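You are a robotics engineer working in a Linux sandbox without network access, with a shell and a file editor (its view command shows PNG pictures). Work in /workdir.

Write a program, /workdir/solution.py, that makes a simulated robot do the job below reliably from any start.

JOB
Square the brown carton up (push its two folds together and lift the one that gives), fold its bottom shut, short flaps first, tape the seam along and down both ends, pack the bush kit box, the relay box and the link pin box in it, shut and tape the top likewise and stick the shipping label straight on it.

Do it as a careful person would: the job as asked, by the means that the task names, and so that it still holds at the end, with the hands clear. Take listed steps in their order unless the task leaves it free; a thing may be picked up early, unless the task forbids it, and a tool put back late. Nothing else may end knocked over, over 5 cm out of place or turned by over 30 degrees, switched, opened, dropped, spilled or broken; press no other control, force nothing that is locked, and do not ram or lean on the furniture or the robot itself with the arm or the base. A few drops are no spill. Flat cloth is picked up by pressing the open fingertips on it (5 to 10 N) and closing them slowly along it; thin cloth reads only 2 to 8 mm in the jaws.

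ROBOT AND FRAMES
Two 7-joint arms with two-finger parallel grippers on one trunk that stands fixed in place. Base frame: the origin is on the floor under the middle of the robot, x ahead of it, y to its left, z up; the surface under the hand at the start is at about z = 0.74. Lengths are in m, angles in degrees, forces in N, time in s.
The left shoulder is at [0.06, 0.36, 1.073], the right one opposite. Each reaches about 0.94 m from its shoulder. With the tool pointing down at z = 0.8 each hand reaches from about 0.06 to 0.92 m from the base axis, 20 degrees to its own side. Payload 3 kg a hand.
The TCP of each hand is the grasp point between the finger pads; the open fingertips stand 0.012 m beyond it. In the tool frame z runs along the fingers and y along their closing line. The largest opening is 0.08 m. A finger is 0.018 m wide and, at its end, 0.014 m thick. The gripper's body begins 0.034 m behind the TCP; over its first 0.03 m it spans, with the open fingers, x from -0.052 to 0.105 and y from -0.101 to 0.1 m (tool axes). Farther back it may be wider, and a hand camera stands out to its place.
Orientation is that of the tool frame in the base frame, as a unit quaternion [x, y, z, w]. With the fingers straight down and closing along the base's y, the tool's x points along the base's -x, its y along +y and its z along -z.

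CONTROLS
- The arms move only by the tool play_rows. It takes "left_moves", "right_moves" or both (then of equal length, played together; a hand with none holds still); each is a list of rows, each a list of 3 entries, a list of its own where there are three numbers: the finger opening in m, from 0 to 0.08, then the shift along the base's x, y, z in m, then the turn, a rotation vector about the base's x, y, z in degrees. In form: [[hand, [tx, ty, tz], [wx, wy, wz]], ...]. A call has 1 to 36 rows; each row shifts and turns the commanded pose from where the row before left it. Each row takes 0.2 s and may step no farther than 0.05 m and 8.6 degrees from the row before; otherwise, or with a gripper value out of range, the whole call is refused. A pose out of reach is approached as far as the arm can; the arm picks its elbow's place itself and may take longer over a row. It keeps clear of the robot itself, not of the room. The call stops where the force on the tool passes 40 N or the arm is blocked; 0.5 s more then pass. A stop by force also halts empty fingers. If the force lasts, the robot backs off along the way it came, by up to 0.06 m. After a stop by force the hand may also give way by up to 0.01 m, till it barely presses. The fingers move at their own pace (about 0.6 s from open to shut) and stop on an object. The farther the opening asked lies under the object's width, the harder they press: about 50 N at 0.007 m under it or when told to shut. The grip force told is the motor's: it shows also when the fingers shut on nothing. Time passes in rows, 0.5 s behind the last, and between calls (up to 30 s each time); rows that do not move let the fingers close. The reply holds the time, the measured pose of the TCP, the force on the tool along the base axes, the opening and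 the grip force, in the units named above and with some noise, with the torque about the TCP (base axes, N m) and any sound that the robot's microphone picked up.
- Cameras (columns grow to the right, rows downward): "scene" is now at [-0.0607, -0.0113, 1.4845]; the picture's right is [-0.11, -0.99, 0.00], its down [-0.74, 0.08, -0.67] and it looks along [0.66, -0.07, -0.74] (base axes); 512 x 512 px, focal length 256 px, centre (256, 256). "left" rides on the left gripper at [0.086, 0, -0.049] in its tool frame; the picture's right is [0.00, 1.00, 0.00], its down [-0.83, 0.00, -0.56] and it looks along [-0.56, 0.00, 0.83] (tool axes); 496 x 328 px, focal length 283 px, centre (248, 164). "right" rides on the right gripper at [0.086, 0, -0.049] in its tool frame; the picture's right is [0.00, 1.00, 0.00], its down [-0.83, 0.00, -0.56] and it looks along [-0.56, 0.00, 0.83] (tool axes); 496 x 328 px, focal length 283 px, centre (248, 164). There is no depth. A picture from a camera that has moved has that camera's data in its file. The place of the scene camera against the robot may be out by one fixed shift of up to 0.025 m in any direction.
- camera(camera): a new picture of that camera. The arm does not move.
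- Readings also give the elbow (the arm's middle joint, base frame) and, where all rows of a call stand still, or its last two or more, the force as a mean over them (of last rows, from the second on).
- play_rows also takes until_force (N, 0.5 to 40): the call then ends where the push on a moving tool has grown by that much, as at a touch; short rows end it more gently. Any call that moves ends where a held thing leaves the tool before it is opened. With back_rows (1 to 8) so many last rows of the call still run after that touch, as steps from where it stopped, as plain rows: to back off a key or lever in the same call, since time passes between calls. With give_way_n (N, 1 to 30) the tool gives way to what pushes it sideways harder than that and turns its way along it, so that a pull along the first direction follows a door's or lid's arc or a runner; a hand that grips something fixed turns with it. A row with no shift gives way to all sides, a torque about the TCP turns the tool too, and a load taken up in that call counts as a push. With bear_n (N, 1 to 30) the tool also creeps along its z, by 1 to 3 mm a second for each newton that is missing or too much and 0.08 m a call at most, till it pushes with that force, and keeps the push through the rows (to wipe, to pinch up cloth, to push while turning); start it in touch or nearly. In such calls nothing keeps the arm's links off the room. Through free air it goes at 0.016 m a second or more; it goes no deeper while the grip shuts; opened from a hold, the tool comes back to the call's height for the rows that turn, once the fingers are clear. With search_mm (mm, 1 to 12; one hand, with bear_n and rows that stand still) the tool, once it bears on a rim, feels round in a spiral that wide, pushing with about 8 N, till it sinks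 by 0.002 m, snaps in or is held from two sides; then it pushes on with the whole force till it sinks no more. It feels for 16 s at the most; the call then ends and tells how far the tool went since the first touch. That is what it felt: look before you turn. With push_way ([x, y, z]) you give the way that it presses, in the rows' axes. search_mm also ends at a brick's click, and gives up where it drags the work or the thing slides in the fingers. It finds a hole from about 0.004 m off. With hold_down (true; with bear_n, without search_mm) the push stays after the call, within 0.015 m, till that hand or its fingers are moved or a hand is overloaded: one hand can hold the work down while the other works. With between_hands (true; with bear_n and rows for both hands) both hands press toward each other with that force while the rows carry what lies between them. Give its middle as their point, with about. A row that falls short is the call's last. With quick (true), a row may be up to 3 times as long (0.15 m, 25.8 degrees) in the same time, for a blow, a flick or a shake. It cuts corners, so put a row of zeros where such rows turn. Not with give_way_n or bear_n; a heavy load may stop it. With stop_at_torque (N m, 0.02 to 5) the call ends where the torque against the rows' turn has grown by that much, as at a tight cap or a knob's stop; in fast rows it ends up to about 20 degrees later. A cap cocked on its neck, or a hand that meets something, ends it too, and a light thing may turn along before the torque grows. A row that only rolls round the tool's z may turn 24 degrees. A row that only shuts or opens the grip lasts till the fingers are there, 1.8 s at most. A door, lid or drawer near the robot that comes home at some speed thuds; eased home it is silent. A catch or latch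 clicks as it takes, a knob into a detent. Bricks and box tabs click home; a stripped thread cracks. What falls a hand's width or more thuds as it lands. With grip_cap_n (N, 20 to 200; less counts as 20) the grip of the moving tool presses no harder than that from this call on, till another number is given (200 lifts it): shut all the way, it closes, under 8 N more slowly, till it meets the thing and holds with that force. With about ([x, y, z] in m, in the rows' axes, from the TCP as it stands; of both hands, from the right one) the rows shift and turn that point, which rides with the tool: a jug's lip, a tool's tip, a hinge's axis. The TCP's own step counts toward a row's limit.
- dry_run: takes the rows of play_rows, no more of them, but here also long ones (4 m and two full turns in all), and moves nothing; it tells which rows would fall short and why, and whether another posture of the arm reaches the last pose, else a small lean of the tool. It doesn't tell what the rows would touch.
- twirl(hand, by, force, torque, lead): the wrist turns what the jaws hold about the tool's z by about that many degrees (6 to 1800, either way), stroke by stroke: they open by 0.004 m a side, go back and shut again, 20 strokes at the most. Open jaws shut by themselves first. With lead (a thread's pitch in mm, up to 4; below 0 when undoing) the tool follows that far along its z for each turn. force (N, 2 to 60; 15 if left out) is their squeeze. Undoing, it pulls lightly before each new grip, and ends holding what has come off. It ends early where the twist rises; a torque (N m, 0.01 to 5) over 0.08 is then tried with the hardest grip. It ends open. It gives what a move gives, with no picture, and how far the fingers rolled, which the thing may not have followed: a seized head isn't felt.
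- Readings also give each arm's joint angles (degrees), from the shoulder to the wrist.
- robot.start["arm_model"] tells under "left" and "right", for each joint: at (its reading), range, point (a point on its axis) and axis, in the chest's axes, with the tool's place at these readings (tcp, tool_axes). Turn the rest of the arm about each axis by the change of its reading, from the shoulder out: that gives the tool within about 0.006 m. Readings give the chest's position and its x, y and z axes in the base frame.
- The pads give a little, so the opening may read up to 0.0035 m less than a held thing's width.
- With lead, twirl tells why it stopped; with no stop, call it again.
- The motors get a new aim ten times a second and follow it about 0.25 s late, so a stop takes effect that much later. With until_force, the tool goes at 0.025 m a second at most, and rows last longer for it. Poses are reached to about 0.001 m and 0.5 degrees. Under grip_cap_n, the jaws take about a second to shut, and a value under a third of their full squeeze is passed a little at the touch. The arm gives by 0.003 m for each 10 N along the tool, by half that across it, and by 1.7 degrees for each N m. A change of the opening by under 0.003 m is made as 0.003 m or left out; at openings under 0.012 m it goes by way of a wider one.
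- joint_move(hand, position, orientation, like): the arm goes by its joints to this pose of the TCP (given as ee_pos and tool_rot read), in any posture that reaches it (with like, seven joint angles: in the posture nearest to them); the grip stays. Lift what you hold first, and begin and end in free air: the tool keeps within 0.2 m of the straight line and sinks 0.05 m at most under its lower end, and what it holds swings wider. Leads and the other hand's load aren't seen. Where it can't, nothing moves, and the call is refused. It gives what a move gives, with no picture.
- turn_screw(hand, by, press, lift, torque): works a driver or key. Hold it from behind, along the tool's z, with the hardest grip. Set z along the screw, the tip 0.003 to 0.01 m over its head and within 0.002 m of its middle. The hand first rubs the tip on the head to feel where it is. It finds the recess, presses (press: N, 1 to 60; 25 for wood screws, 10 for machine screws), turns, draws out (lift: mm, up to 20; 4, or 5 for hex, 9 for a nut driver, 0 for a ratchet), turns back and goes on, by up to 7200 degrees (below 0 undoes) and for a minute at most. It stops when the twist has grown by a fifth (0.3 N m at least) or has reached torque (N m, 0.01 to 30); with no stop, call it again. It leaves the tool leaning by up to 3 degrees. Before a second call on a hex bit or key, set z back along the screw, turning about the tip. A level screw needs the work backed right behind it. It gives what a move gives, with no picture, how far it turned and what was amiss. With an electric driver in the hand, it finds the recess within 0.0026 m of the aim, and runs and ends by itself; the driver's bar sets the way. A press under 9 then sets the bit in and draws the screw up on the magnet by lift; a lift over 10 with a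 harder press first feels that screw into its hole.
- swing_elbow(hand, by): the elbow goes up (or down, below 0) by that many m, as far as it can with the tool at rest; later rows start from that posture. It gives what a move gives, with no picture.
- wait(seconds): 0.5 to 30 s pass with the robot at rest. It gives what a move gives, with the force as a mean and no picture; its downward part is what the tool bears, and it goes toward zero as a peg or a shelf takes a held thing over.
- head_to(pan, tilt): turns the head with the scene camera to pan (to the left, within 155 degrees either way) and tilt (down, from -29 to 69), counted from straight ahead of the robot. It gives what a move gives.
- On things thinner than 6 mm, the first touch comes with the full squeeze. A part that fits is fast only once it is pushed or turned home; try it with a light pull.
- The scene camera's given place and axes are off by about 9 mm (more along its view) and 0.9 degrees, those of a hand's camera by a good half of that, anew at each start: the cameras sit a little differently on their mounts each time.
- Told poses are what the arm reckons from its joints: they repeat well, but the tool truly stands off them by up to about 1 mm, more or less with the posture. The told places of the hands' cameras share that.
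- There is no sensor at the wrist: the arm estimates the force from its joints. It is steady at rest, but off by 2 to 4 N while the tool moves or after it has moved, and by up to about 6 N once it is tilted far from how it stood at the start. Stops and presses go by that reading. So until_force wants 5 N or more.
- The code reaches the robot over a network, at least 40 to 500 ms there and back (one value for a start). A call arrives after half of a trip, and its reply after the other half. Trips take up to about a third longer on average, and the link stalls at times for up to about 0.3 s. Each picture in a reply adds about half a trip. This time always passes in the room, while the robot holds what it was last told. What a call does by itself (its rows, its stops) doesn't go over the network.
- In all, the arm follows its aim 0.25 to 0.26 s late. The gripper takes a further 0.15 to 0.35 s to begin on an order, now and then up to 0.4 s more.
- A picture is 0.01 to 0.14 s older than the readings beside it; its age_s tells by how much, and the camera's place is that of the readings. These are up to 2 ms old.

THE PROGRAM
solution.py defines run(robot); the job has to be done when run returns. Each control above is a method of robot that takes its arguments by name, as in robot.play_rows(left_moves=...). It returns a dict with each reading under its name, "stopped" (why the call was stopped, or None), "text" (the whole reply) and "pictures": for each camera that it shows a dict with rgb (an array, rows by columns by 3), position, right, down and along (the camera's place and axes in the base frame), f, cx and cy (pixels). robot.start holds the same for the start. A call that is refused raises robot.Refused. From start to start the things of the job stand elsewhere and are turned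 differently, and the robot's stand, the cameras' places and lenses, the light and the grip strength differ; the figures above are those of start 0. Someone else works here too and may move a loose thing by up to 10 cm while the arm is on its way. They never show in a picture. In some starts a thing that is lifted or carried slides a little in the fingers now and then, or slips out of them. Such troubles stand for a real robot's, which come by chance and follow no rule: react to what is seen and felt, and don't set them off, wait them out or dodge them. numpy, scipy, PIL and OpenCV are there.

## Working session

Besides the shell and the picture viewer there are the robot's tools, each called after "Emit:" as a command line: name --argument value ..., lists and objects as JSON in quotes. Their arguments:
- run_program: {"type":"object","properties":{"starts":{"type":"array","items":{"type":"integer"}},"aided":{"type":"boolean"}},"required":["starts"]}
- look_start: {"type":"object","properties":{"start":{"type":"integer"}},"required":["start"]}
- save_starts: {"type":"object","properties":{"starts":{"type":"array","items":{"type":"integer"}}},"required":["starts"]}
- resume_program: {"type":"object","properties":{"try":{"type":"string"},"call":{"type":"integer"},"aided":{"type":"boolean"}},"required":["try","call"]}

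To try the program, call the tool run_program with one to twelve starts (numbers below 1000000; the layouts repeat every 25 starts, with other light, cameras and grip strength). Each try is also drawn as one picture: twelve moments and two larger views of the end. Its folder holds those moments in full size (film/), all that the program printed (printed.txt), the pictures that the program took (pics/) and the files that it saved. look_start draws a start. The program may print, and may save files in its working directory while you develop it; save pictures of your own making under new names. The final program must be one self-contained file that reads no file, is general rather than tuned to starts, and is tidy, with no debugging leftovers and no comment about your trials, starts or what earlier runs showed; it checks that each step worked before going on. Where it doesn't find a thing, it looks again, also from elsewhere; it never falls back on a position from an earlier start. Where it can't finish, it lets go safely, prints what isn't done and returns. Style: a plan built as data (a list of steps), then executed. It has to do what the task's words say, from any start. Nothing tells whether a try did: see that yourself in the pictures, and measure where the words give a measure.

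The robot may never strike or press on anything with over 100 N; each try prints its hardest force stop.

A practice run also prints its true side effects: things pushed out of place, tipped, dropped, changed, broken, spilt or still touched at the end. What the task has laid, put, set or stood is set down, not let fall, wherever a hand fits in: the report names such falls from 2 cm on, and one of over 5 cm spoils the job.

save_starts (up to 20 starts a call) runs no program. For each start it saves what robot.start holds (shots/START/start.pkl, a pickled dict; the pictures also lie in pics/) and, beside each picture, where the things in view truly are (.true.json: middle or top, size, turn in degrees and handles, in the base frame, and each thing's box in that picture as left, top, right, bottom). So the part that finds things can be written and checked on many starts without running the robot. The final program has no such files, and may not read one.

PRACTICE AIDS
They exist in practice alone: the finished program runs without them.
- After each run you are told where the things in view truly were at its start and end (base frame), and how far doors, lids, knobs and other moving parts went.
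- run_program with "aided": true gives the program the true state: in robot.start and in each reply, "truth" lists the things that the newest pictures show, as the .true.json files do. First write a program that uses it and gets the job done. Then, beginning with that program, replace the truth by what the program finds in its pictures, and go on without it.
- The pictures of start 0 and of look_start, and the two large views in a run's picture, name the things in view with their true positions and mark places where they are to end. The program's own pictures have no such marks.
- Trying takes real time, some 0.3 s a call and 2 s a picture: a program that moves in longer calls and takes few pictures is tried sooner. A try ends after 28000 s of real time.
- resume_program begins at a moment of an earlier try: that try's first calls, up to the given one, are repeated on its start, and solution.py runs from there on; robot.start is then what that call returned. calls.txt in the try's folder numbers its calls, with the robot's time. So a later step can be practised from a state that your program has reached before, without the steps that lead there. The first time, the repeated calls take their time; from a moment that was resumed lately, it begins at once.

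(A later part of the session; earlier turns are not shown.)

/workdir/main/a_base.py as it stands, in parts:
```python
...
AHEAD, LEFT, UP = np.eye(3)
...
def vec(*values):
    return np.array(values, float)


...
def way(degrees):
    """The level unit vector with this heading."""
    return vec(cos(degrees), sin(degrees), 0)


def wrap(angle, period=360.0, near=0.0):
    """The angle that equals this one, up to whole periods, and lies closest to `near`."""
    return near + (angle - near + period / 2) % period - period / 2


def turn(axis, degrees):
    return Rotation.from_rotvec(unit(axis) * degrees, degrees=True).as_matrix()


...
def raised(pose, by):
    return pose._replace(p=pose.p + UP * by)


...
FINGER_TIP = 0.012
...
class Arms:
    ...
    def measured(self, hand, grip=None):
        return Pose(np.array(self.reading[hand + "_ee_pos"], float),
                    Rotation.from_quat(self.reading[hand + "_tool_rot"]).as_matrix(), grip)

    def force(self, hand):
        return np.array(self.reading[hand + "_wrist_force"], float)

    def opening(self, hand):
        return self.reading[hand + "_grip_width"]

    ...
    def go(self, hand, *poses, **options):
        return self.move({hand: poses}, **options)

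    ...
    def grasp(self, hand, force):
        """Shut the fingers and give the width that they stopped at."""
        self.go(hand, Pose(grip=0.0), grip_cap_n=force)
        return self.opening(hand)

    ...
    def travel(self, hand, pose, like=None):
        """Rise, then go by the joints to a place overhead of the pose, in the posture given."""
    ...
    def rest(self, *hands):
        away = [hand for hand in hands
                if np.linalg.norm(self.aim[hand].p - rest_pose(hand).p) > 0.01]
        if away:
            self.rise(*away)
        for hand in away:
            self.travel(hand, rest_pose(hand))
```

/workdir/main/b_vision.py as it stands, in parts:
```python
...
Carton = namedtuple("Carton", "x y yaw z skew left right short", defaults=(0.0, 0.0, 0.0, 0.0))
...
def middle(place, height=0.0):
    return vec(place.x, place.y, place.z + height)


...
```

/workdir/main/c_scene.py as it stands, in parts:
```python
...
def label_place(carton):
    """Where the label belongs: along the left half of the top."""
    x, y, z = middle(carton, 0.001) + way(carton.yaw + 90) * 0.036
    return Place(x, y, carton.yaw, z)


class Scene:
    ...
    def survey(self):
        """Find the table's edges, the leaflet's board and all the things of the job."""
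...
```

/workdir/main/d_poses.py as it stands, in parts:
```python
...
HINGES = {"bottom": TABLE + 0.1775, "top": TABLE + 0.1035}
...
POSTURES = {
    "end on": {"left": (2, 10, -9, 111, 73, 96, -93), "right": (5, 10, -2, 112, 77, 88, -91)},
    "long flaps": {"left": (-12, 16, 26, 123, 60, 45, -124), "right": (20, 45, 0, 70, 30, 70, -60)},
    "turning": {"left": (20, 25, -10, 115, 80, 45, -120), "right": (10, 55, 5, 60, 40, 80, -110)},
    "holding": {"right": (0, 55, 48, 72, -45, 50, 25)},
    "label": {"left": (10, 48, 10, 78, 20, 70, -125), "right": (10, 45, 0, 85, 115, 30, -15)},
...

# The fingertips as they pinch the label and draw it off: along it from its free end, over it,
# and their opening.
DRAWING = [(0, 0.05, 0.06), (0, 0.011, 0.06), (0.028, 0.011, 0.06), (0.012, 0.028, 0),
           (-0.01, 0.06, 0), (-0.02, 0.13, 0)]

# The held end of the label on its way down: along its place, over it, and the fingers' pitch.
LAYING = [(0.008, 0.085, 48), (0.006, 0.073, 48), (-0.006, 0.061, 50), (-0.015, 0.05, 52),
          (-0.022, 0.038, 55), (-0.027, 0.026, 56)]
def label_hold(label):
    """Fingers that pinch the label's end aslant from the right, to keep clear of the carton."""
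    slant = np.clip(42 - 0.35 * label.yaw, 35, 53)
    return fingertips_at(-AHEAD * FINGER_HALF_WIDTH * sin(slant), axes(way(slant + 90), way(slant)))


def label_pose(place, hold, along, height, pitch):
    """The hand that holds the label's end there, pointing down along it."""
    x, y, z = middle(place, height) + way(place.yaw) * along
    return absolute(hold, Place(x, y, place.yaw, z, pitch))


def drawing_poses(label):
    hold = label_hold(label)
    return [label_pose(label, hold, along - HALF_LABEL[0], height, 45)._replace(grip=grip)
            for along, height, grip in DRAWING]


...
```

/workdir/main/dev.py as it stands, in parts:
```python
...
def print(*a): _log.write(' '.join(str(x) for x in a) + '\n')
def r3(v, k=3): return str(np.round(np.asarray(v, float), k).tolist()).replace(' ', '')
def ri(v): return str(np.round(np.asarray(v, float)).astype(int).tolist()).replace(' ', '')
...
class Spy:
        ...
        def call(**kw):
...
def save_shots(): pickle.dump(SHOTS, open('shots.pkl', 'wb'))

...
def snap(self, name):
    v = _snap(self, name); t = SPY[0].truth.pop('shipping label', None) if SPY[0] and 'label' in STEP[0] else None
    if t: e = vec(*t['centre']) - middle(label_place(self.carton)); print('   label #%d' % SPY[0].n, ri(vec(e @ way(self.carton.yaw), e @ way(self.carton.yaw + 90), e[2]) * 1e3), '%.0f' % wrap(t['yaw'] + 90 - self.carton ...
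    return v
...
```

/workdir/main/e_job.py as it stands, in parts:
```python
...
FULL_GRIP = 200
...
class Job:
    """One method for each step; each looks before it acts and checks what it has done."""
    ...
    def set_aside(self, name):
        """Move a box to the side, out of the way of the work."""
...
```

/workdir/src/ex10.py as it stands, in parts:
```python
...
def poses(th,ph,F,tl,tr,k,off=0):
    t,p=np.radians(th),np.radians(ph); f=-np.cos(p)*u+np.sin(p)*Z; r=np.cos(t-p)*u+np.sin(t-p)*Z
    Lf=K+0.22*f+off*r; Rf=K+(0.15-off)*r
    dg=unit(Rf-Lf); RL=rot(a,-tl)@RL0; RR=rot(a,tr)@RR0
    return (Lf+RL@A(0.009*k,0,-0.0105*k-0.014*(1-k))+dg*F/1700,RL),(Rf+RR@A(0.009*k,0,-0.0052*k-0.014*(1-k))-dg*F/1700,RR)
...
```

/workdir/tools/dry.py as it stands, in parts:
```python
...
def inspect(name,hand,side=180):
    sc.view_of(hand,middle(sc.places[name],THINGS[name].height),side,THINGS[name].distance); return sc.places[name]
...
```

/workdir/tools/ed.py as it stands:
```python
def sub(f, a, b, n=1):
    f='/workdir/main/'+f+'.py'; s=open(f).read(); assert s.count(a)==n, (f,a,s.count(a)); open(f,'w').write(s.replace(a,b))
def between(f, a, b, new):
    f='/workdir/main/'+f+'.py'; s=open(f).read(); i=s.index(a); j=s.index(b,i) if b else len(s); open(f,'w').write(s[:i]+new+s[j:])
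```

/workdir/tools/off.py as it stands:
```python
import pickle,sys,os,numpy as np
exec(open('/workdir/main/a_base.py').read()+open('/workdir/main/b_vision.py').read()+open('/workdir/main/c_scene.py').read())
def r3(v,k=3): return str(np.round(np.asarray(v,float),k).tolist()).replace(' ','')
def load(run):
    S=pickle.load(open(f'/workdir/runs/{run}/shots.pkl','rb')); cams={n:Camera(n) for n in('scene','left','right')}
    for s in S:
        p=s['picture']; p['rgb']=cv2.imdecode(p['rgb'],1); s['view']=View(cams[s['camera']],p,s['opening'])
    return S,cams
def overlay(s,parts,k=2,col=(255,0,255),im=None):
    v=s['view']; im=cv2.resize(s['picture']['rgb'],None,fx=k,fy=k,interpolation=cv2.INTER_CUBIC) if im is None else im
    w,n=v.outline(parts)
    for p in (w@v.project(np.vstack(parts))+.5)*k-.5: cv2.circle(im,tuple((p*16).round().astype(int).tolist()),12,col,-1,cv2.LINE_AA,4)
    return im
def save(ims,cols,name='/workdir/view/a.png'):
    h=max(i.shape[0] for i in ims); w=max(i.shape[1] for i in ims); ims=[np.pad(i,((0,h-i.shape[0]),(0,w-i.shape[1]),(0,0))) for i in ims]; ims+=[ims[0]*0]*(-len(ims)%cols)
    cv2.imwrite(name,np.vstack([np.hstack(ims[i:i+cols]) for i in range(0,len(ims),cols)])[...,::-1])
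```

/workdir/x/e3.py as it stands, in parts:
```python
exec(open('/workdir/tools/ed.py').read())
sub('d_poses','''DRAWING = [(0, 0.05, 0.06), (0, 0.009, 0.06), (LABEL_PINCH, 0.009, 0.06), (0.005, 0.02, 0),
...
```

```bash
cd /workdir && cat > x/e_label.py <<'EOF'
def run(robot):
    SPY[0] = robot = Spy(robot, 0); job = Job(robot); arms, scene = job.arms, job.scene
    try:
        job.survey()
        arms.rest("left"); label = scene.inspect("label", "right"); poses = drawing_poses(label); hold = label_hold(label)
        print('label', r3(label[:3]), robot.truth.get('shipping label'))
        arms.travel("right", poses[0], POSTURES["label"]["right"]); arms.go("right", poses[0])
        def show(tag):
            scene.snap("right"); t = robot.truth.pop('shipping label', None); m = arms.measured("right")
            if not t: scene.snap("scene"); t = robot.truth.pop('shipping label', None)
            f = lambda p: ri(vec((p - middle(label)) @ way(label.yaw), (p - middle(label)) @ way(label.yaw + 90), p[2] - label.z) * 1e3)
            print(tag, 'tip', f(m.p + m.R[:, 2] * FINGER_TIP), 'g%.4f' % arms.opening("right"), ri(arms.force("right")), 'G%.0f' % arms.reading['right_grasp_force'], t and (f(vec(*t['centre'])), '%.0f' % wrap(t['yaw'] + 90 - label.yaw, 180), t['tilt'], t['foot_top_z']))
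        arms.go("right", *poses[1:3], step=0.008); show('at')
        arms.grasp("right", FULL_GRIP); show('shut')
        last = poses[2]
        for p in poses[3:]:
            for k in (0.33, 0.67, 1): arms.go("right", p._replace(p=last.p + (p.p - last.p) * k), step=0.005, least=2); show('draw')
            last = p
    except Exception: print(traceback.format_exc()[-700:])
    save_shots()
EOF
tools/B extra=x/e_label.py; grep -h "held held label" runs/09[0-4]*/log.txt runs/08[3-9]*/log.txt | awk '{print $4,$5,$6}' | tr '\n' ';'; grep -l "held held label \[1[0-9]" runs/0[89]*/log.txt
```

```text
[12.9,-1.1,1.3] [0.9,-1.5] q0.85;[-17.4,-5.4,0.3] [-3.9,0.1] q0.26;[3.5,-0.4,1.2] [0.5,-1.5] q0.86;[-11.2,2.9,1.1] [-0.7,-1.5] q0.85;[11.1,-0.2,1.6] [0.9,-1.8] q0.86;[6.6,1.1,0.9] [1.9,-1.2] q0.87;[12.2,2.7,0.6] [2.8,-0.9] q0.87;[8.9,3.6,0.2] [3.3,-0.8] q0.88;[1.7,1.4,0.5] [-0.2,-1.0] q0.84;[2.3,-2.6,1.2] [1.0,-1.5] q0.83;[2.3,0.9,0.8] [0.4,-1.2] q0.87;[2.5,0.3,0.5] [0.4,-1.0] q0.85;[17.7,-16.0,1.3] [-35.8,-3.6] q0.76;[9.4,0.7,1.2] [0.7,-1.3] q0.84;[2.1,1.4,0.6] [0.3,-0.9] q0.86;[3.7,1.5,0.9] [1.0,-1.1] q0.89;[6.5,0.3,1.3] [0.8,-1.5] q0.90;[1.8,2.4,0.1] [0.5,-0.7] q0.91;[9.0,1.5,0.9] [1.7,-1.0] q0.89;[6.5,1.1,0.0] [0.5,-0.6] q0.88;[4.7,-0.5,0.8] [0.9,-1.0] q0.85;[3.3,-0.6,1.1] [0.4,-1.2] q0.89;[5.5,0.5,1.3] [1.0,-1.6] q0.85;[3.6,0.7,0.4] [0.3,-0.8] q0.90;runs/091_start23/log.txt
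runs/093_start13/log.txt
runs/093_start18/log.txt
runs/094_start36/log.txt
```

Emit:
run_program --starts '[36,42]' --aided true

```text
start 36: the program ran to its end; ended at 103 s after 70 calls; force stops 0; side effects: parcel label is still touched; picture: runs/097_start36/film.png
truly, at the start (base frame, m): brown carton middle [0.736, 0.005, 0.742], turned -102.0 degrees; bush kit box middle [0.699, -0.332, 0.758], turned -84.0 degrees; brown carton inside top [0.692, 0.015, 0.818], turned -102.0 degrees; relay box middle [0.581, 0.205, 0.758], turned 148.0 degrees; link pin box middle [0.75, 0.209, 0.755], turned -11.0 degrees; shipping label middle [0.881, -0.242, 0.815], turned -116.0 degrees; brown carton right bottom flap middle [0.613, -0.158, 0.744], turned to -0.0 degrees (shut 90.0, open 0.0); brown carton back bottom flap middle [0.617, -0.122, 0.751], turned to 0.0 degrees (shut 90.0, open 0.0); brown carton right wall middle [0.696, -0.176, 0.744], turned to 2.0 degrees (shut 90.0, open 0.0); brown carton back wall middle [0.704, -0.141, 0.751], turned to 178.0 degrees (shut 90.0, open 0.0); red tape gun middle [0.742, 0.353, 0.769], turned -4.0 degrees; brown carton left bottom flap middle [0.66, 0.058, 0.748], turned to 0.0 degrees (shut 90.0, open 0.0); brown carton front bottom flap middle [0.649, 0.024, 0.742], turned to 0.0 degrees (shut 90.0, open 0.0); brown carton back top flap middle [0.791, -0.16, 0.751], turned to 0.0 degrees (shut 90.0, open 0.0); brown carton left wall middle [0.743, 0.039, 0.748], turned to 2.0 degrees (shut 90.0, open 0.0); label feeder middle [0.904, -0.253, 0.777], turned -116.0 degrees
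truly, at the end (base frame, m): brown carton middle [0.736, 0.005, 0.742], turned -102.0 degrees; bush kit box middle [0.699, -0.332, 0.758], turned -84.0 degrees; brown carton inside top [0.692, 0.015, 0.818], turned -102.0 degrees; relay box middle [0.581, 0.205, 0.758], turned 148.0 degrees; link pin box middle [0.75, 0.209, 0.755], turned -11.0 degrees; shipping label middle [0.827, -0.215, 0.917], turned -116.0 degrees; brown carton back top flap middle [0.791, -0.16, 0.751], turned to 0.0 degrees (shut 90.0, open 0.0); label feeder middle [0.904, -0.253, 0.777], turned -116.0 degrees; brown carton back wall middle [0.704, -0.141, 0.751], turned to 178.0 degrees (shut 90.0, open 0.0); brown carton back bottom flap middle [0.617, -0.122, 0.751], turned to 0.0 degrees (shut 90.0, open 0.0); brown carton front top flap middle [0.823, -0.014, 0.742], turned to 0.0 degrees (shut 90.0, open 0.0); brown carton left top flap middle [0.826, 0.021, 0.748], turned to 0.0 degrees (shut 90.0, open 0.0); brown carton left wall middle [0.743, 0.039, 0.748], turned to 2.0 degrees (shut 90.0, open 0.0); brown carton front bottom flap middle [0.649, 0.024, 0.742], turned to 0.0 degrees (shut 90.0, open 0.0); brown carton left bottom flap middle [0.66, 0.058, 0.748], turned to 0.0 degrees (shut 90.0, open 0.0); carton leaflet middle [1.071, 0.091, 0.873], turned -89.0 degrees
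truly, parts that move: brown carton right bottom flap turns from 90 (shut) to 0 (open) degrees: -0 at the start, -0 to -0 on the way, -0 at the end; brown carton back bottom flap turns from 90 (shut) to 0 (open) degrees: 0 at the start, 0 to 0 on the way, 0 at the end; brown carton right wall turns from 90 (shut) to 0 (open) degrees: 2 at the start, 2 to 2 on the way, 2 at the end; brown carton back wall turns from 90 (shut) to 0 (open) degrees: 178 at the start, 178 to 178 on the way, 178 at the end; brown carton left bottom flap turns from 90 (shut) to 0 (open) degrees: 0 at the start, 0 to 0 on the way, 0 at the end; brown carton front bottom flap turns from 90 (shut) to 0 (open) degrees: 0 at the start, 0 to 0 on the way, 0 at the end; brown carton back top flap turns from 90 (shut) to 0 (open) degrees: 0 at the start, 0 to 0 on the way, 0 at the end; brown carton left wall turns from 90 (shut) to 0 (open) degrees: 2 at the start, 2 to 2 on the way, 2 at the end

start 42: the program ran to its end; ended at 95 s after 70 calls; force stops 0; side effects: parcel label is still touched; picture: runs/097_start42/film.png
truly, at the start (base frame, m): brown carton middle [0.716, 0.057, 0.742], turned -90.0 degrees; bush kit box middle [0.608, -0.267, 0.758], turned -138.0 degrees; brown carton inside top [0.671, 0.057, 0.818], turned -90.0 degrees; relay box middle [0.615, 0.211, 0.758], turned -13.0 degrees; link pin box middle [0.726, 0.241, 0.755], turned 6.0 degrees; shipping label middle [0.842, -0.3, 0.815], turned -104.0 degrees; brown carton right bottom flap middle [0.63, -0.128, 0.744], turned to -0.0 degrees (shut 90.0, open 0.0); brown carton back bottom flap middle [0.626, -0.093, 0.751], turned to 0.0 degrees (shut 90.0, open 0.0); brown carton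 back wall middle [0.715, -0.093, 0.751], turned to 178.0 degrees (shut 90.0, open 0.0); red tape gun middle [0.729, 0.367, 0.769], turned -3.0 degrees; label feeder middle [0.868, -0.306, 0.777], turned -104.0 degrees; brown carton back top flap middle [0.804, -0.094, 0.751], turned to 0.0 degrees (shut 90.0, open 0.0); brown carton left bottom flap middle [0.631, 0.092, 0.748], turned to 0.0 degrees (shut 90.0, open 0.0); brown carton left wall middle [0.716, 0.092, 0.748], turned to 2.0 degrees (shut 90.0, open 0.0); brown carton front bottom flap middle [0.627, 0.057, 0.742], turned to 0.0 degrees (shut 90.0, open 0.0); brown carton left top flap middle [0.801, 0.091, 0.748], turned to 0.0 degrees (shut 90.0, open 0.0)
truly, at the end (base frame, m): brown carton middle [0.716, 0.057, 0.742], turned -90.0 degrees; bush kit box middle [0.608, -0.267, 0.758], turned -138.0 degrees; brown carton inside top [0.671, 0.057, 0.818], turned -90.0 degrees; relay box middle [0.615, 0.211, 0.758], turned -13.0 degrees; link pin box middle [0.726, 0.241, 0.755], turned 6.0 degrees; shipping label middle [0.785, -0.284, 0.916], turned -104.0 degrees; label feeder middle [0.868, -0.306, 0.777], turned -104.0 degrees; brown carton right wall middle [0.715, -0.129, 0.744], turned to 2.0 degrees (shut 90.0, open 0.0); brown carton right top flap middle [0.8, -0.129, 0.744], turned to -0.0 degrees (shut 90.0, open 0.0); brown carton back wall middle [0.715, -0.093, 0.751], turned to 178.0 degrees (shut 90.0, open 0.0); brown carton back top flap middle [0.804, -0.094, 0.751], turned to 0.0 degrees (shut 90.0, open 0.0); brown carton back bottom flap middle [0.626, -0.093, 0.751], turned to 0.0 degrees (shut 90.0, open 0.0); brown carton front top flap middle [0.805, 0.056, 0.742],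 turned to 0.0 degrees (shut 90.0, open 0.0); brown carton front bottom flap middle [0.627, 0.057, 0.742], turned to 0.0 degrees (shut 90.0, open 0.0); red tape gun middle [0.729, 0.367, 0.769], turned -3.0 degrees; brown carton left wall middle [0.716, 0.092, 0.748], turned to 2.0 degrees (shut 90.0, open 0.0)
truly, parts that move: brown carton right bottom flap turns from 90 (shut) to 0 (open) degrees: -0 at the start, -0 to -0 on the way, -0 at the end; brown carton back bottom flap turns from 90 (shut) to 0 (open) degrees: 0 at the start, 0 to 0 on the way, 0 at the end; brown carton back wall turns from 90 (shut) to 0 (open) degrees: 178 at the start, 178 to 178 on the way, 178 at the end; brown carton back top flap turns from 90 (shut) to 0 (open) degrees: 0 at the start, 0 to 0 on the way, 0 at the end; brown carton left bottom flap turns from 90 (shut) to 0 (open) degrees: 0 at the start, 0 to 0 on the way, 0 at the end; brown carton left wall turns from 90 (shut) to 0 (open) degrees: 2 at the start, 2 to 2 on the way, 2 at the end; brown carton front bottom flap turns from 90 (shut) to 0 (open) degrees: 0 at the start, 0 to 0 on the way, 0 at the end; brown carton left top flap turns from 90 (shut) to 0 (open) degrees: 0 at the start, 0 to 0 on the way, 0 at the end
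```

```bash
cd /workdir && for s in 36 42; do grep -v "fit " runs/097_start$s/log.txt | cut -c1-220; done; grep -n -A25 "lay the label" runs/094_start36/log.txt | cut -c1-170 | head -50
```

```text
label [0.88,-0.243,-25.918] {'name': 'shipping label', 'centre': [0.881, -0.242, 0.815], 'size': [0.076, 0.114, 0.0], 'yaw': -116.0, 'tilt': 0, 'foot_top_z': [0.814, 0.816]}
at tip [-34,-1,16] g0.0600 [1,1,2] G0 ('[0,1,0]', '-0', 0, [0.814, 0.816])
shut tip [-34,0,16] g0.0004 [1,1,2] G56 ('[6,1,14]', '-0', 1, [0.815, 0.844])
draw tip [-39,0,22] g0.0004 [1,0,0] G56 ('[0,1,17]', '-0', 10, [0.815, 0.849])
draw tip [-45,0,27] g0.0004 [2,-1,0] G56 ('[-6,1,20]', '-0', 18, [0.815, 0.855])
draw tip [-50,0,33] g0.0004 [2,0,0] G56 ('[-12,2,23]', '-0', 22, [0.815, 0.86])
draw tip [-58,0,43] g0.0004 [2,1,0] G56 ('[-21,2,28]', '-0', 29, [0.815, 0.87])
draw tip [-65,0,54] g0.0004 [2,0,0] G55 ('[-31,1,33]', '-0', 35, [0.815, 0.881])
draw tip [-72,0,64] g0.0004 [1,-1,0] G56 ('[-42,2,38]', '-0', 43, [0.815, 0.892])
draw tip [-76,0,88] g0.0004 [2,0,0] G56 ('[-53,1,55]', '-0', 55, [0.824, 0.915])
draw tip [-79,1,112] g0.0004 [0,1,0] G56 ('[-57,2,79]', '-0', 55, [0.849, 0.94])
draw tip [-82,0,135] g0.0004 [2,1,0] G56 ('[-60,2,102]', '-0', 55, [0.872, 0.962])
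label [0.842,-0.3,-13.867] {'name': 'shipping label', 'centre': [0.842, -0.3, 0.815], 'size': [0.076, 0.114, 0.0], 'yaw': -104.0, 'tilt': 0, 'foot_top_z': [0.814, 0.816]}
at tip [-34,0,15] g0.0601 [2,-1,1] G0 ('[0,-1,0]', '-0', 0, [0.814, 0.816])
shut tip [-34,0,15] g0.0004 [2,-1,1] G59 ('[6,0,14]', '-0', 0, [0.815, 0.843])
draw tip [-39,0,21] g0.0004 [3,0,0] G59 ('[0,0,17]', '-0', 10, [0.815, 0.849])
draw tip [-44,0,28] g0.0004 [3,-1,1] G59 ('[-5,0,20]', '-0', 18, [0.815, 0.855])
draw tip [-50,0,33] g0.0004 [4,-1,0] G59 ('[-11,0,23]', '-0', 22, [0.815, 0.86])
draw tip [-57,0,43] g0.0004 [2,-1,0] G59 ('[-20,1,28]', '-0', 29, [0.815, 0.87])
draw tip [-64,0,54] g0.0004 [3,-1,1] G59 ('[-30,0,33]', '-0', 36, [0.815, 0.881])
draw tip [-71,0,65] g0.0004 [4,-2,2] G59 ('[-41,0,39]', '-0', 43, [0.815, 0.892])
draw tip [-75,0,87] g0.0004 [4,-2,1] G59 ('[-52,0,54]', '-0', 55, [0.824, 0.915])
draw tip [-78,0,112] g0.0004 [2,-1,1] G59 ('[-55,0,79]', '-0', 55, [0.848, 0.939])
draw tip [-81,1,134] g0.0004 [3,-1,1] G59 ('[-59,1,101]', '-0', 55, [0.871, 0.961])
105:[25] lay the label on the top #506 t1003 real 988
106-   label #510 [81,-380,-30] -52 0 [0.814, 0.816]
107-   fit label [0.88,-0.243] -25.9 q0.99 
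108-   label #520 [11,-33,70] -27 51 [0.869, 0.962]
109-   held held label [17.7,-16.0,1.3] [-35.8,-3.6] q0.76
110-[26] press the label down #529 t1058 real 1097
111-   label #533 [-274,-424,260] -4 52 [1.069, 1.139]
112-   fit label [0.642,0.065] 25.8 q0.00 
113-   TROUBLE #533 the label is not on the carton @ press_label:1953,require:21
114-Could not press the label down: the label is not on the carton
115-   label #539 [-275,-425,258] -2 52 [1.067, 1.138]
116-   label #542 [-98,-212,-105] -58 0 [0.74, 0.741]
117-   fit carton [0.6246,0.0073] 24.1 z0.844 [1,120,89,88] q0.77 | true [0.625,0.008,0.748] -156 b:90,90,89,89 t:90,90,89,90 w89
118:[25] lay the label on the top #542 t1076 real 1114
119-   label #544 [-53,-206,-105] -56 0 [0.74, 0.741]
120-   fit label [0.61,0.04] 24.1 q0.00 
121-   label #549 [-53,-206,-105] -56 0 [0.74, 0.741]
122-   fit label [0.955,-0.108] 1.2 q0.42 
123-   label #552 [-53,-206,-105] -56 0 [0.74, 0.741]
124-   label #555 [-53,-206,-105] -56 0 [0.74, 0.741]
125-   label #558 [-53,-206,-105] -56 0 [0.74, 0.741]
126-   label #561 [-53,-206,-105] -56 0 [0.74, 0.741]
127-   fit label [0.629,-0.18] -31.8 q0.41 
128-   label #564 [-53,-206,-105] -56 0 [0.74, 0.741]
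129-   label #567 [-53,-206,-105] -56 0 [0.74, 0.741]
130-   label #570 [-53,-206,-105] -56 0 [0.74, 0.741]
131-   label #573 [-53,-206,-105] -56 0 [0.74, 0.741]
132-   fit label [0.612,-0.166] -31.7 q0.40 
133-   TROUBLE #573 the label cannot be made out @ lay_label:1935,take_label:1917
134:Could not lay the label on the top: the label cannot be made out
135-   label #580 [-53,-206,-105] -56 0 [0.74, 0.741]
136-   label #583 [-53,-206,-105] -56 0 [0.74, 0.741]
137-   fit carton [0.624,0.0074] 24.0 z0.844 [1,139,88,88] q0.76 | true [0.625,0.008,0.748] -156 b:90,90,89,89 t:90,90,89,90 w89
138:[25] lay the label on the top #583 t1127 real 1145
139-   label #585 [-52,-206,-105] -56 0 [0.74, 0.741]
140-   fit label [0.609,0.04] 24.0 q0.00 
141-   label #589 [-52,-206,-105] -56 0 [0.74, 0.741]
142-   label #592 [-52,-206,-105] -56 0 [0.74, 0.741]
143-   fit label [0.612,-0.166] -31.8 q0.40 
144-   label #595 [-52,-206,-105] -56 0 [0.74, 0.741]
145-   label #598 [-52,-206,-105] -56 0 [0.74, 0.741]
146-   label #601 [-52,-206,-105] -56 0 [0.74, 0.741]
147-   label #604 [-52,-206,-105] -56 0 [0.74, 0.741]
148-   fit label [0.628,-0.181] -31.8 q0.41 
149-   label #607 [-52,-206,-105] -56 0 [0.74, 0.741]
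150-   label #610 [-52,-206,-105] -56 0 [0.74, 0.741]
151-   label #613 [-52,-206,-105] -56 0 [0.74, 0.741]
152-   label #616 [-52,-206,-105] -56 0 [0.74, 0.741]
153-   fit label [0.612,-0.166] -31.8 q0.40 
154-   TROUBLE #616 the label cannot be made out @ lay_label:1935,take_label:1917
```

```bash
cd /workdir && cat > x/e_label.py <<'EOF'
def run(robot):
    SPY[0] = robot = Spy(robot, 0); job = Job(robot); arms, scene = job.arms, job.scene
    try:
        job.survey()
        arms.rest("left"); label = scene.inspect("label", "right"); poses = drawing_poses(label); hold = label_hold(label)
        arms.travel("right", poses[0], POSTURES["label"]["right"]); arms.go("right", poses[0])
        def show(tag):
            scene.snap("right"); t = robot.truth.pop('shipping label', None); m = arms.measured("right")
            if not t: scene.snap("scene"); t = robot.truth.pop('shipping label', None)
            R = m.R @ hold.R.T; o = m.p - R @ hold.p
            print(tag, 'g%.4f' % arms.opening("right"), ri(arms.force("right")), 'G%.0f' % arms.reading['right_grasp_force'], t and (ri((vec(*t['centre']) - o) @ R * 1e3), '%.0f' % wrap(t['yaw'] + 90 - np.degrees(np.arctan2(R[1, 0], R[0, 0])), 180), t['tilt'], t['foot_top_z']))
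        arms.go("right", *poses[1:3], step=0.008)
        arms.grasp("right", FULL_GRIP)
        arms.go("right", *poses[3:], step=0.005, least=2); show('drawn')
        arms.go("right", raised(arms.aim["right"], 0.04)); show('raised')
        goal = label_place(Carton(0.64, 0.02, 25, HINGES['top']))
        arms.go("right", label_pose(goal, hold, -0.01, 0.11, 45)); show('carried')
        arms.call('wait', seconds=5); show('waited')
        arms.call('wait', seconds=15); show('waited')
        arms.go("right", label_pose(label, hold, -0.08, 0.17, 45)); show('carried')
        arms.go("right", label_pose(goal, hold, -0.01, 0.11, 45)); show('carried')
    except Exception: print(traceback.format_exc()[-700:])
    save_shots()
EOF
tools/B extra=x/e_label.py
```

```text
(no output)
```

Emit:
run_program --starts '[36,18,13]' --aided true

```text
start 36: the program ran to its end; ended at 126 s after 64 calls; force stops 0; side effects: parcel label is still touched; picture: runs/098_start36/film.png
truly, at the start (base frame, m): brown carton middle [0.736, 0.005, 0.742], turned -102.0 degrees; bush kit box middle [0.699, -0.332, 0.758], turned -84.0 degrees; brown carton inside top [0.692, 0.015, 0.818], turned -102.0 degrees; relay box middle [0.581, 0.205, 0.758], turned 148.0 degrees; link pin box middle [0.75, 0.209, 0.755], turned -11.0 degrees; shipping label middle [0.881, -0.242, 0.815], turned -116.0 degrees; brown carton right bottom flap middle [0.613, -0.158, 0.744], turned to -0.0 degrees (shut 90.0, open 0.0); brown carton back bottom flap middle [0.617, -0.122, 0.751], turned to 0.0 degrees (shut 90.0, open 0.0); brown carton right wall middle [0.696, -0.176, 0.744], turned to 2.0 degrees (shut 90.0, open 0.0); brown carton back wall middle [0.704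, -0.141, 0.751], turned to 178.0 degrees (shut 90.0, open 0.0); red tape gun middle [0.742, 0.353, 0.769], turned -4.0 degrees; brown carton left bottom flap middle [0.66, 0.058, 0.748], turned to 0.0 degrees (shut 90.0, open 0.0); brown carton front bottom flap middle [0.649, 0.024, 0.742], turned to 0.0 degrees (shut 90.0, open 0.0); brown carton back top flap middle [0.791, -0.16, 0.751], turned to 0.0 degrees (shut 90.0, open 0.0); brown carton left wall middle [0.743, 0.039, 0.748], turned to 2.0 degrees (shut 90.0, open 0.0); label feeder middle [0.904, -0.253, 0.777], turned -116.0 degrees
truly, at the end (base frame, m): brown carton middle [0.736, 0.005, 0.742], turned -102.0 degrees; bush kit box middle [0.699, -0.332, 0.758], turned -84.0 degrees; brown carton inside top [0.692, 0.015, 0.818], turned -102.0 degrees; relay box middle [0.581, 0.205, 0.758], turned 148.0 degrees; link pin box middle [0.75, 0.209, 0.755], turned -11.0 degrees; shipping label middle [0.631, 0.058, 0.926], turned -65.0 degrees; brown carton left bottom flap middle [0.66, 0.058, 0.748], turned to 0.0 degrees (shut 90.0, open 0.0); brown carton front bottom flap middle [0.649, 0.024, 0.742], turned to 0.0 degrees (shut 90.0, open 0.0); brown carton left wall middle [0.743, 0.039, 0.748], turned to 2.0 degrees (shut 90.0, open 0.0); brown carton back bottom flap middle [0.617, -0.122, 0.751], turned to 0.0 degrees (shut 90.0, open 0.0); brown carton back wall middle [0.704, -0.141, 0.751], turned to 178.0 degrees (shut 90.0, open 0.0); brown carton left top flap middle [0.826, 0.021, 0.748], turned to 0.0 degrees (shut 90.0, open 0.0); brown carton front top flap middle [0.823, -0.014, 0.742], turned to 0.0 degrees (shut 90.0, open 0.0); brown carton back top flap middle [0.791, -0.16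, 0.751], turned to 0.0 degrees (shut 90.0, open 0.0); red tape gun middle [0.742, 0.353, 0.769], turned -4.0 degrees
truly, parts that move: brown carton right bottom flap turns from 90 (shut) to 0 (open) degrees: -0 at the start, -0 to -0 on the way, -0 at the end; brown carton back bottom flap turns from 90 (shut) to 0 (open) degrees: 0 at the start, 0 to 0 on the way, 0 at the end; brown carton right wall turns from 90 (shut) to 0 (open) degrees: 2 at the start, 2 to 2 on the way, 2 at the end; brown carton back wall turns from 90 (shut) to 0 (open) degrees: 178 at the start, 178 to 178 on the way, 178 at the end; brown carton left bottom flap turns from 90 (shut) to 0 (open) degrees: 0 at the start, 0 to 0 on the way, 0 at the end; brown carton front bottom flap turns from 90 (shut) to 0 (open) degrees: 0 at the start, 0 to 0 on the way, 0 at the end; brown carton back top flap turns from 90 (shut) to 0 (open) degrees: 0 at the start, 0 to 0 on the way, 0 at the end; brown carton left wall turns from 90 (shut) to 0 (open) degrees: 2 at the start, 2 to 2 on the way, 2 at the end

start 18: the program ran to its end; ended at 130 s after 64 calls; force stops 0; side effects: parcel label is still touched; picture: runs/098_start18/film.png
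truly, at the start (base frame, m): brown carton middle [0.735, 0.095, 0.742], turned -98.0 degrees; bush kit box middle [0.62, -0.25, 0.758], turned -70.0 degrees; brown carton inside top [0.691, 0.102, 0.818], turned -98.0 degrees; relay box middle [0.595, 0.285, 0.758], turned -153.0 degrees; link pin box middle [0.801, 0.281, 0.755], turned -6.0 degrees; shipping label middle [0.711, -0.248, 0.815], turned -92.0 degrees; label feeder middle [0.737, -0.249, 0.777], turned -92.0 degrees; brown carton right bottom flap middle [0.625, -0.076, 0.744], turned to -0.0 degrees (shut 90.0, open 0.0); brown carton back bottom flap middle [0.626, -0.041, 0.751], turned to 0.0 degrees (shut 90.0, open 0.0); brown carton left bottom flap middle [0.656, 0.142, 0.748], turned to 0.0 degrees (shut 90.0, open 0.0); brown carton right wall middle [0.709, -0.088, 0.744], turned to 2.0 degrees (shut 90.0, open 0.0); brown carton front bottom flap middle [0.647, 0.108, 0.742], turned to 0.0 degrees (shut 90.0, open 0.0); red tape gun middle [0.769, 0.461, 0.769], turned -5.0 degrees; brown carton back wall middle [0.714, -0.053, 0.751], turned to 178.0 degrees (shut 90.0, open 0.0); brown carton left wall middle [0.74, 0.13, 0.748], turned to 2.0 degrees (shut 90.0, open 0.0); brown carton back top flap middle [0.802, -0.066, 0.751], turned to 0.0 degrees (shut 90.0, open 0.0)
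truly, at the end (base frame, m): brown carton middle [0.735, 0.095, 0.742], turned -98.0 degrees; bush kit box middle [0.62, -0.25, 0.758], turned -70.0 degrees; brown carton inside top [0.691, 0.102, 0.818], turned -98.0 degrees; relay box middle [0.595, 0.285, 0.758], turned -153.0 degrees; link pin box middle [0.801, 0.281, 0.755], turned -6.0 degrees; shipping label middle [0.633, 0.056, 0.925], turned -66.0 degrees; brown carton back bottom flap middle [0.626, -0.041, 0.751], turned to 0.0 degrees (shut 90.0, open 0.0); brown carton front bottom flap middle [0.647, 0.108, 0.742], turned to 0.0 degrees (shut 90.0, open 0.0); brown carton left bottom flap middle [0.656, 0.142, 0.748], turned to 0.0 degrees (shut 90.0, open 0.0); brown carton back wall middle [0.714, -0.053, 0.751], turned to 178.0 degrees (shut 90.0, open 0.0); brown carton left wall middle [0.74, 0.13, 0.748], turned to 2.0 degrees (shut 90.0, open 0.0); brown carton back top flap middle [0.802, -0.066, 0.751], turned to 0.0 degrees (shut 90.0, open 0.0); brown carton front top flap middle [0.823, 0.083, 0.742], turned to 0.0 degrees (shut 90.0, open 0.0); brown carton left top flap middle [0.824, 0.118, 0.748], turned to 0.0 degrees (shut 90.0, open 0.0); label feeder middle [0.737, -0.249, 0.777], turned -92.0 degrees; red tape gun middle [0.769, 0.461, 0.769], turned -5.0 degrees
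truly, parts that move: brown carton right bottom flap turns from 90 (shut) to 0 (open) degrees: -0 at the start, -0 to -0 on the way, -0 at the end; brown carton back bottom flap turns from 90 (shut) to 0 (open) degrees: 0 at the start, 0 to 0 on the way, 0 at the end; brown carton left bottom flap turns from 90 (shut) to 0 (open) degrees: 0 at the start, 0 to 0 on the way, 0 at the end; brown carton right wall turns from 90 (shut) to 0 (open) degrees: 2 at the start, 2 to 2 on the way, 2 at the end; brown carton front bottom flap turns from 90 (shut) to 0 (open) degrees: 0 at the start, 0 to 0 on the way, 0 at the end; brown carton back wall turns from 90 (shut) to 0 (open) degrees: 178 at the start, 178 to 178 on the way, 178 at the end; brown carton left wall turns from 90 (shut) to 0 (open) degrees: 2 at the start, 2 to 2 on the way, 2 at the end; brown carton back top flap turns from 90 (shut) to 0 (open) degrees: 0 at the start, 0 to 0 on the way, 0 at the end

start 13: the program ran to its end; ended at 99 s after 50 calls; force stops 1, the hardest at 40 N; side effects: parcel label is still touched; picture: runs/098_start13/film.png
truly, at the start (base frame, m): bush kit box middle [0.722, -0.299, 0.758], turned 111.0 degrees; brown carton inside top [0.681, 0.097, 0.818], turned -106.0 degrees; relay box middle [0.819, 0.281, 0.758], turned 160.0 degrees; link pin box middle [0.698, 0.282, 0.755], turned 19.0 degrees; shipping label middle [0.841, -0.257, 0.815], turned -106.0 degrees; brown carton right bottom flap middle [0.59, -0.069, 0.744], turned to -0.0 degrees (shut 90.0, open 0.0); brown carton back bottom flap middle [0.596, -0.034, 0.751], turned to 0.0 degrees (shut 90.0, open 0.0); brown carton right wall middle [0.671, -0.093, 0.744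], turned to 2.0 degrees (shut 90.0, open 0.0); brown carton left bottom flap middle [0.652, 0.142, 0.748], turned to 0.0 degrees (shut 90.0, open 0.0); brown carton back wall middle [0.681, -0.06, 0.751], turned to 178.0 degrees (shut 90.0, open 0.0); brown carton front bottom flap middle [0.638, 0.109, 0.742], turned to 0.0 degrees (shut 90.0, open 0.0); brown carton right top flap middle [0.752, -0.117, 0.744], turned to -0.0 degrees (shut 90.0, open 0.0); brown carton back top flap middle [0.766, -0.085, 0.751], turned to 0.0 degrees (shut 90.0, open 0.0); brown carton left wall middle [0.733, 0.118, 0.748], turned to 2.0 degrees (shut 90.0, open 0.0); label feeder middle [0.866, -0.264, 0.777], turned -106.0 degrees; brown carton left top flap middle [0.815, 0.094, 0.748], turned to 0.0 degrees (shut 90.0, open 0.0)
truly, at the end (base frame, m): brown carton middle [0.723, 0.084, 0.742], turned -106.0 degrees; bush kit box middle [0.722, -0.299, 0.758], turned 111.0 degrees; brown carton inside top [0.681, 0.097, 0.818], turned -106.0 degrees; relay box middle [0.819, 0.281, 0.758], turned 160.0 degrees; link pin box middle [0.698, 0.282, 0.755], turned 19.0 degrees; shipping label middle [0.849, -0.26, 0.829], turned -106.0 degrees; label feeder middle [0.866, -0.264, 0.777], turned -106.0 degrees; brown carton back top flap middle [0.766, -0.085, 0.751], turned to 0.0 degrees (shut 90.0, open 0.0); brown carton back wall middle [0.681, -0.06, 0.751], turned to 178.0 degrees (shut 90.0, open 0.0); brown carton back bottom flap middle [0.596, -0.034, 0.751], turned to 0.0 degrees (shut 90.0, open 0.0); brown carton front top flap middle [0.809, 0.059, 0.742], turned to 0.0 degrees (shut 90.0, open 0.0); carton leaflet middle [1.075, -0.015, 0.873], turned -86.0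 degrees; brown carton left top flap middle [0.815, 0.094, 0.748], turned to 0.0 degrees (shut 90.0, open 0.0); brown carton left wall middle [0.733, 0.118, 0.748], turned to 2.0 degrees (shut 90.0, open 0.0); brown carton front bottom flap middle [0.638, 0.109, 0.742], turned to 0.0 degrees (shut 90.0, open 0.0); brown carton left bottom flap middle [0.652, 0.142, 0.748], turned to 0.0 degrees (shut 90.0, open 0.0)
truly, parts that move: brown carton right bottom flap turns from 90 (shut) to 0 (open) degrees: -0 at the start, -0 to -0 on the way, -0 at the end; brown carton back bottom flap turns from 90 (shut) to 0 (open) degrees: 0 at the start, 0 to 0 on the way, 0 at the end; brown carton right wall turns from 90 (shut) to 0 (open) degrees: 2 at the start, 2 to 2 on the way, 2 at the end; brown carton left bottom flap turns from 90 (shut) to 0 (open) degrees: 0 at the start, 0 to 0 on the way, 0 at the end; brown carton back wall turns from 90 (shut) to 0 (open) degrees: 178 at the start, 178 to 178 on the way, 178 at the end; brown carton front bottom flap turns from 90 (shut) to 0 (open) degrees: 0 at the start, 0 to 0 on the way, 0 at the end; brown carton right top flap turns from 90 (shut) to 0 (open) degrees: -0 at the start, -0 to -0 on the way, -0 at the end; brown carton back top flap turns from 90 (shut) to 0 (open) degrees: 0 at the start, 0 to 0 on the way, 0 at the end
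```

```bash
cd /workdir && for d in runs/098*; do echo $d; grep -v "fit " $d/log.txt | cut -c1-220; done
```

```text
runs/098_start13
   #50 STOP stopped in row 1 (right hand): the force on the tool passed its limit at 40 N (the reading [-2,1,0] [0,0,2]
in vars(self) or STEP[0].startswith('tape') or 'until_force' in kw or 'bear_n' in kw: return _move(self, paths, *a, **kw)
                                                                                                                                           ~~~~~^^^^^^^^^^^^^^^^^^^^^^^
  File "solution.py", line 266, in move
    require(touched and "until_force" in options, stopped)
    ~~~~~~~^^^^^^^^^^^^^^^^^^^^^^^^^^^^^^^^^^^^^^^^^^^^^^^
  File "solution.py", line 21, in require
    raise Trouble(complaint)
<run_path>.Trouble: stopped in row 1 (right hand): the force on the tool passed its limit at 40 N (the readings are from after the stop); the commanded pose is now the measured one

runs/098_start18
drawn g0.0004 [1,-2,1] G46 ('[35,0,-7]', '-1', 55, [0.871, 0.961])
raised g0.0004 [1,-1,0] G46 ('[33,0,-7]', '-0', 56, [0.91, 1.001])
carried g0.0004 [0,-1,0] G46 ('[33,0,-7]', '-0', 56, [0.88, 0.971])
waited g0.0004 [0,-1,0] G46 ('[34,0,-7]', '-0', 55, [0.88, 0.971])
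waited g0.0004 [0,-1,0] G46 ('[34,1,-7]', '-1', 55, [0.88, 0.971])
carried g0.0004 [0,-2,3] G46 ('[34,0,-8]', '-1', 55, [0.911, 1.002])
carried g0.0004 [0,-2,2] G46 ('[35,0,-7]', '-1', 55, [0.88, 0.971])
runs/098_start36
drawn g0.0004 [0,1,1] G56 ('[33,2,-7]', '-0', 55, [0.872, 0.962])
raised g0.0004 [1,0,0] G56 ('[32,2,-8]', '0', 56, [0.91, 1.001])
carried g0.0004 [1,-1,2] G56 ('[33,2,-8]', '-0', 55, [0.88, 0.971])
waited g0.0004 [1,-1,2] G56 ('[33,2,-8]', '0', 55, [0.881, 0.971])
waited g0.0004 [1,-1,2] G56 ('[33,2,-8]', '0', 55, [0.881, 0.971])
carried g0.0004 [0,1,1] G56 ('[33,1,-9]', '-0', 58, [0.908, 1.001])
carried g0.0004 [1,-2,2] G56 ('[33,2,-7]', '0', 54, [0.881, 0.971])
```

```bash
cd /workdir && tail -6 runs/098_start13/calls.txt | cut -c1-200; grep "fit label" runs/098_start13/log.txt; cat > /tmp/v.py <<'EOF'
exec(open('/workdir/tools/off.py').read())
import glob
ims=[]
for r,k in (('098_start36',-7),('098_start18',-7),('097_start36',-11),('097_start36',-10)):
    S,c=load(r); S=[s for s in S if s['camera']=='right']; ims.append(S[k]['picture']['rgb'])
S,c=load('094_start36'); ims+=[s['picture']['rgb'] for s in S if s['n'] in (510,520)]
save(ims,2)
EOF
python /tmp/v.py; ls runs/098_start13/film
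```

```text
45 87.0 s camera
46 88.6 s play_rows
47 91.6 s joint_move
48 94.8 s play_rows
49 97.3 s play_rows
50 98.9 s play_rows
   fit label [0.832,-0.255] -20.0 q0.00 err -8.6 2.5 -4.0
   fit label [0.839,-0.255] -16.4 q1.00 err -2.1 1.7 -0.4
   fit label [0.839,-0.255] -16.5 q1.00 err -1.9 1.6 -0.5
00_0s.png
01_6s.png
02_7s.png
03_23s.png
04_32s.png
05_47s.png
06_54s.png
07_61s.png
08_67s.png
09_81s.png
10_87s.png
11_99s.png
```

View /workdir/view/a.png

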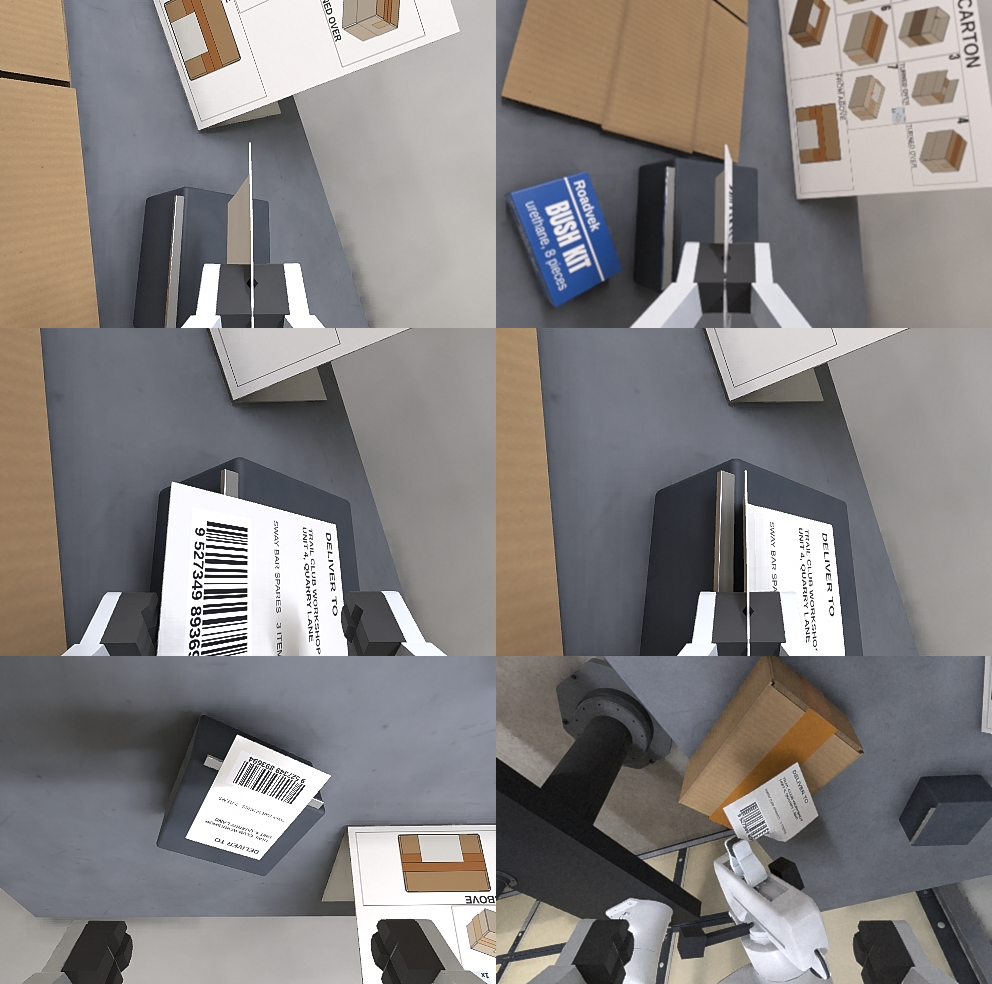

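```bash
cd /workdir && rm -rf main_bak14 && cp -r main main_bak14 && cat > /tmp/e.py <<'EOF'
exec(open('tools/ed.py').read())
between('d_poses','# The fingertips as they pinch the label','# The held end of the label','''# The fingertips as they pinch the label and draw it off: along it from its free end, over it,
# and their opening. The lower finger gets well under the end before it lifts it, as the glue may
# hold where it first touches.
DRAWING = [(0, 0.05, 0.05), (0, -0.004, 0.05), (0.0345, -0.004, 0.05), (0.03, 0.0085, 0.02),
           (0.013, 0.026, 0), (-0.01, 0.06, 0), (-0.02, 0.13, 0)]

''')
sub('e_job','''        arms.grasp("right", FULL_GRIP)
        arms.go("right", *poses[3:], step=0.005, least=2)
''','''        arms.go("right", poses[3], least=10, ramp=True)
        arms.grasp("right", FULL_GRIP)
        arms.go("right", *poses[4:], step=0.005, least=2)
''')
EOF
python /tmp/e.py; cat tools/ed.py; sed -n '/^DRAWING/,+8p' main/d_poses.py; cat > x/e_label.py <<'EOF'
def run(robot):
    SPY[0] = robot = Spy(robot, 0); job = Job(robot); arms, scene = job.arms, job.scene
    try:
        job.survey(); job.set_aside("bush kit box")
        arms.rest("left"); label = scene.inspect("label", "right"); poses = drawing_poses(label); hold = label_hold(label)
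        arms.travel("right", poses[0], POSTURES["label"]["right"]); arms.go("right", poses[0])
        def show(tag):
            scene.snap("right"); t = robot.truth.pop('shipping label', None); m = arms.measured("right")
            if not t: scene.snap("scene"); t = robot.truth.pop('shipping label', None)
            R = m.R @ hold.R.T; o = m.p - R @ hold.p
            print(tag, 'g%.4f' % arms.opening("right"), ri(arms.force("right")), 'G%.0f' % arms.reading['right_grasp_force'], t and (ri((vec(*t['centre']) - o) @ R * 1e3), ri((vec(*t['centre']) - middle(label)) @ turn(UP, label.yaw) * 1e3), '%.0f' % wrap(t['yaw'] + 90 - np.degrees(np.arctan2(R[1, 0], R[0, 0])), 180), t['tilt'], t['foot_top_z']))
        arms.go("right", *poses[1:3], step=0.008); show('under')
        arms.go("right", poses[3], least=10, ramp=True); show('lifted')
        arms.grasp("right", FULL_GRIP); show('shut')
        arms.go("right", *poses[4:], step=0.005, least=2); show('drawn')
        goal = label_place(Carton(0.64, 0.02, 25, HINGES['top']))
        arms.go("right", raised(arms.aim["right"], 0.04), label_pose(goal, hold, -0.01, 0.11, 45)); show('carried')
        print(robot.truth.get('label feeder'))
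    except Exception: print(traceback.format_exc()[-700:])
    save_shots()
EOF
tools/B extra=x/e_label.py
```

```text
def sub(f, a, b, n=1):
    f='/workdir/main/'+f+'.py'; s=open(f).read(); assert s.count(a)==n, (f,a,s.count(a)); open(f,'w').write(s.replace(a,b))
def between(f, a, b, new):
    f='/workdir/main/'+f+'.py'; s=open(f).read(); i=s.index(a); j=s.index(b,i) if b else len(s); open(f,'w').write(s[:i]+new+s[j:])
DRAWING = [(0, 0.05, 0.05), (0, -0.004, 0.05), (0.0345, -0.004, 0.05), (0.03, 0.0085, 0.02),
           (0.013, 0.026, 0), (-0.01, 0.06, 0), (-0.02, 0.13, 0)]

# The held end of the label on its way down: along its place, over it, and the fingers' pitch.
LAYING = [(0.008, 0.085, 48), (0.006, 0.073, 48), (-0.006, 0.061, 50), (-0.015, 0.05, 52),
          (-0.022, 0.038, 55), (-0.027, 0.026, 56)]


def label_hold(label):
```

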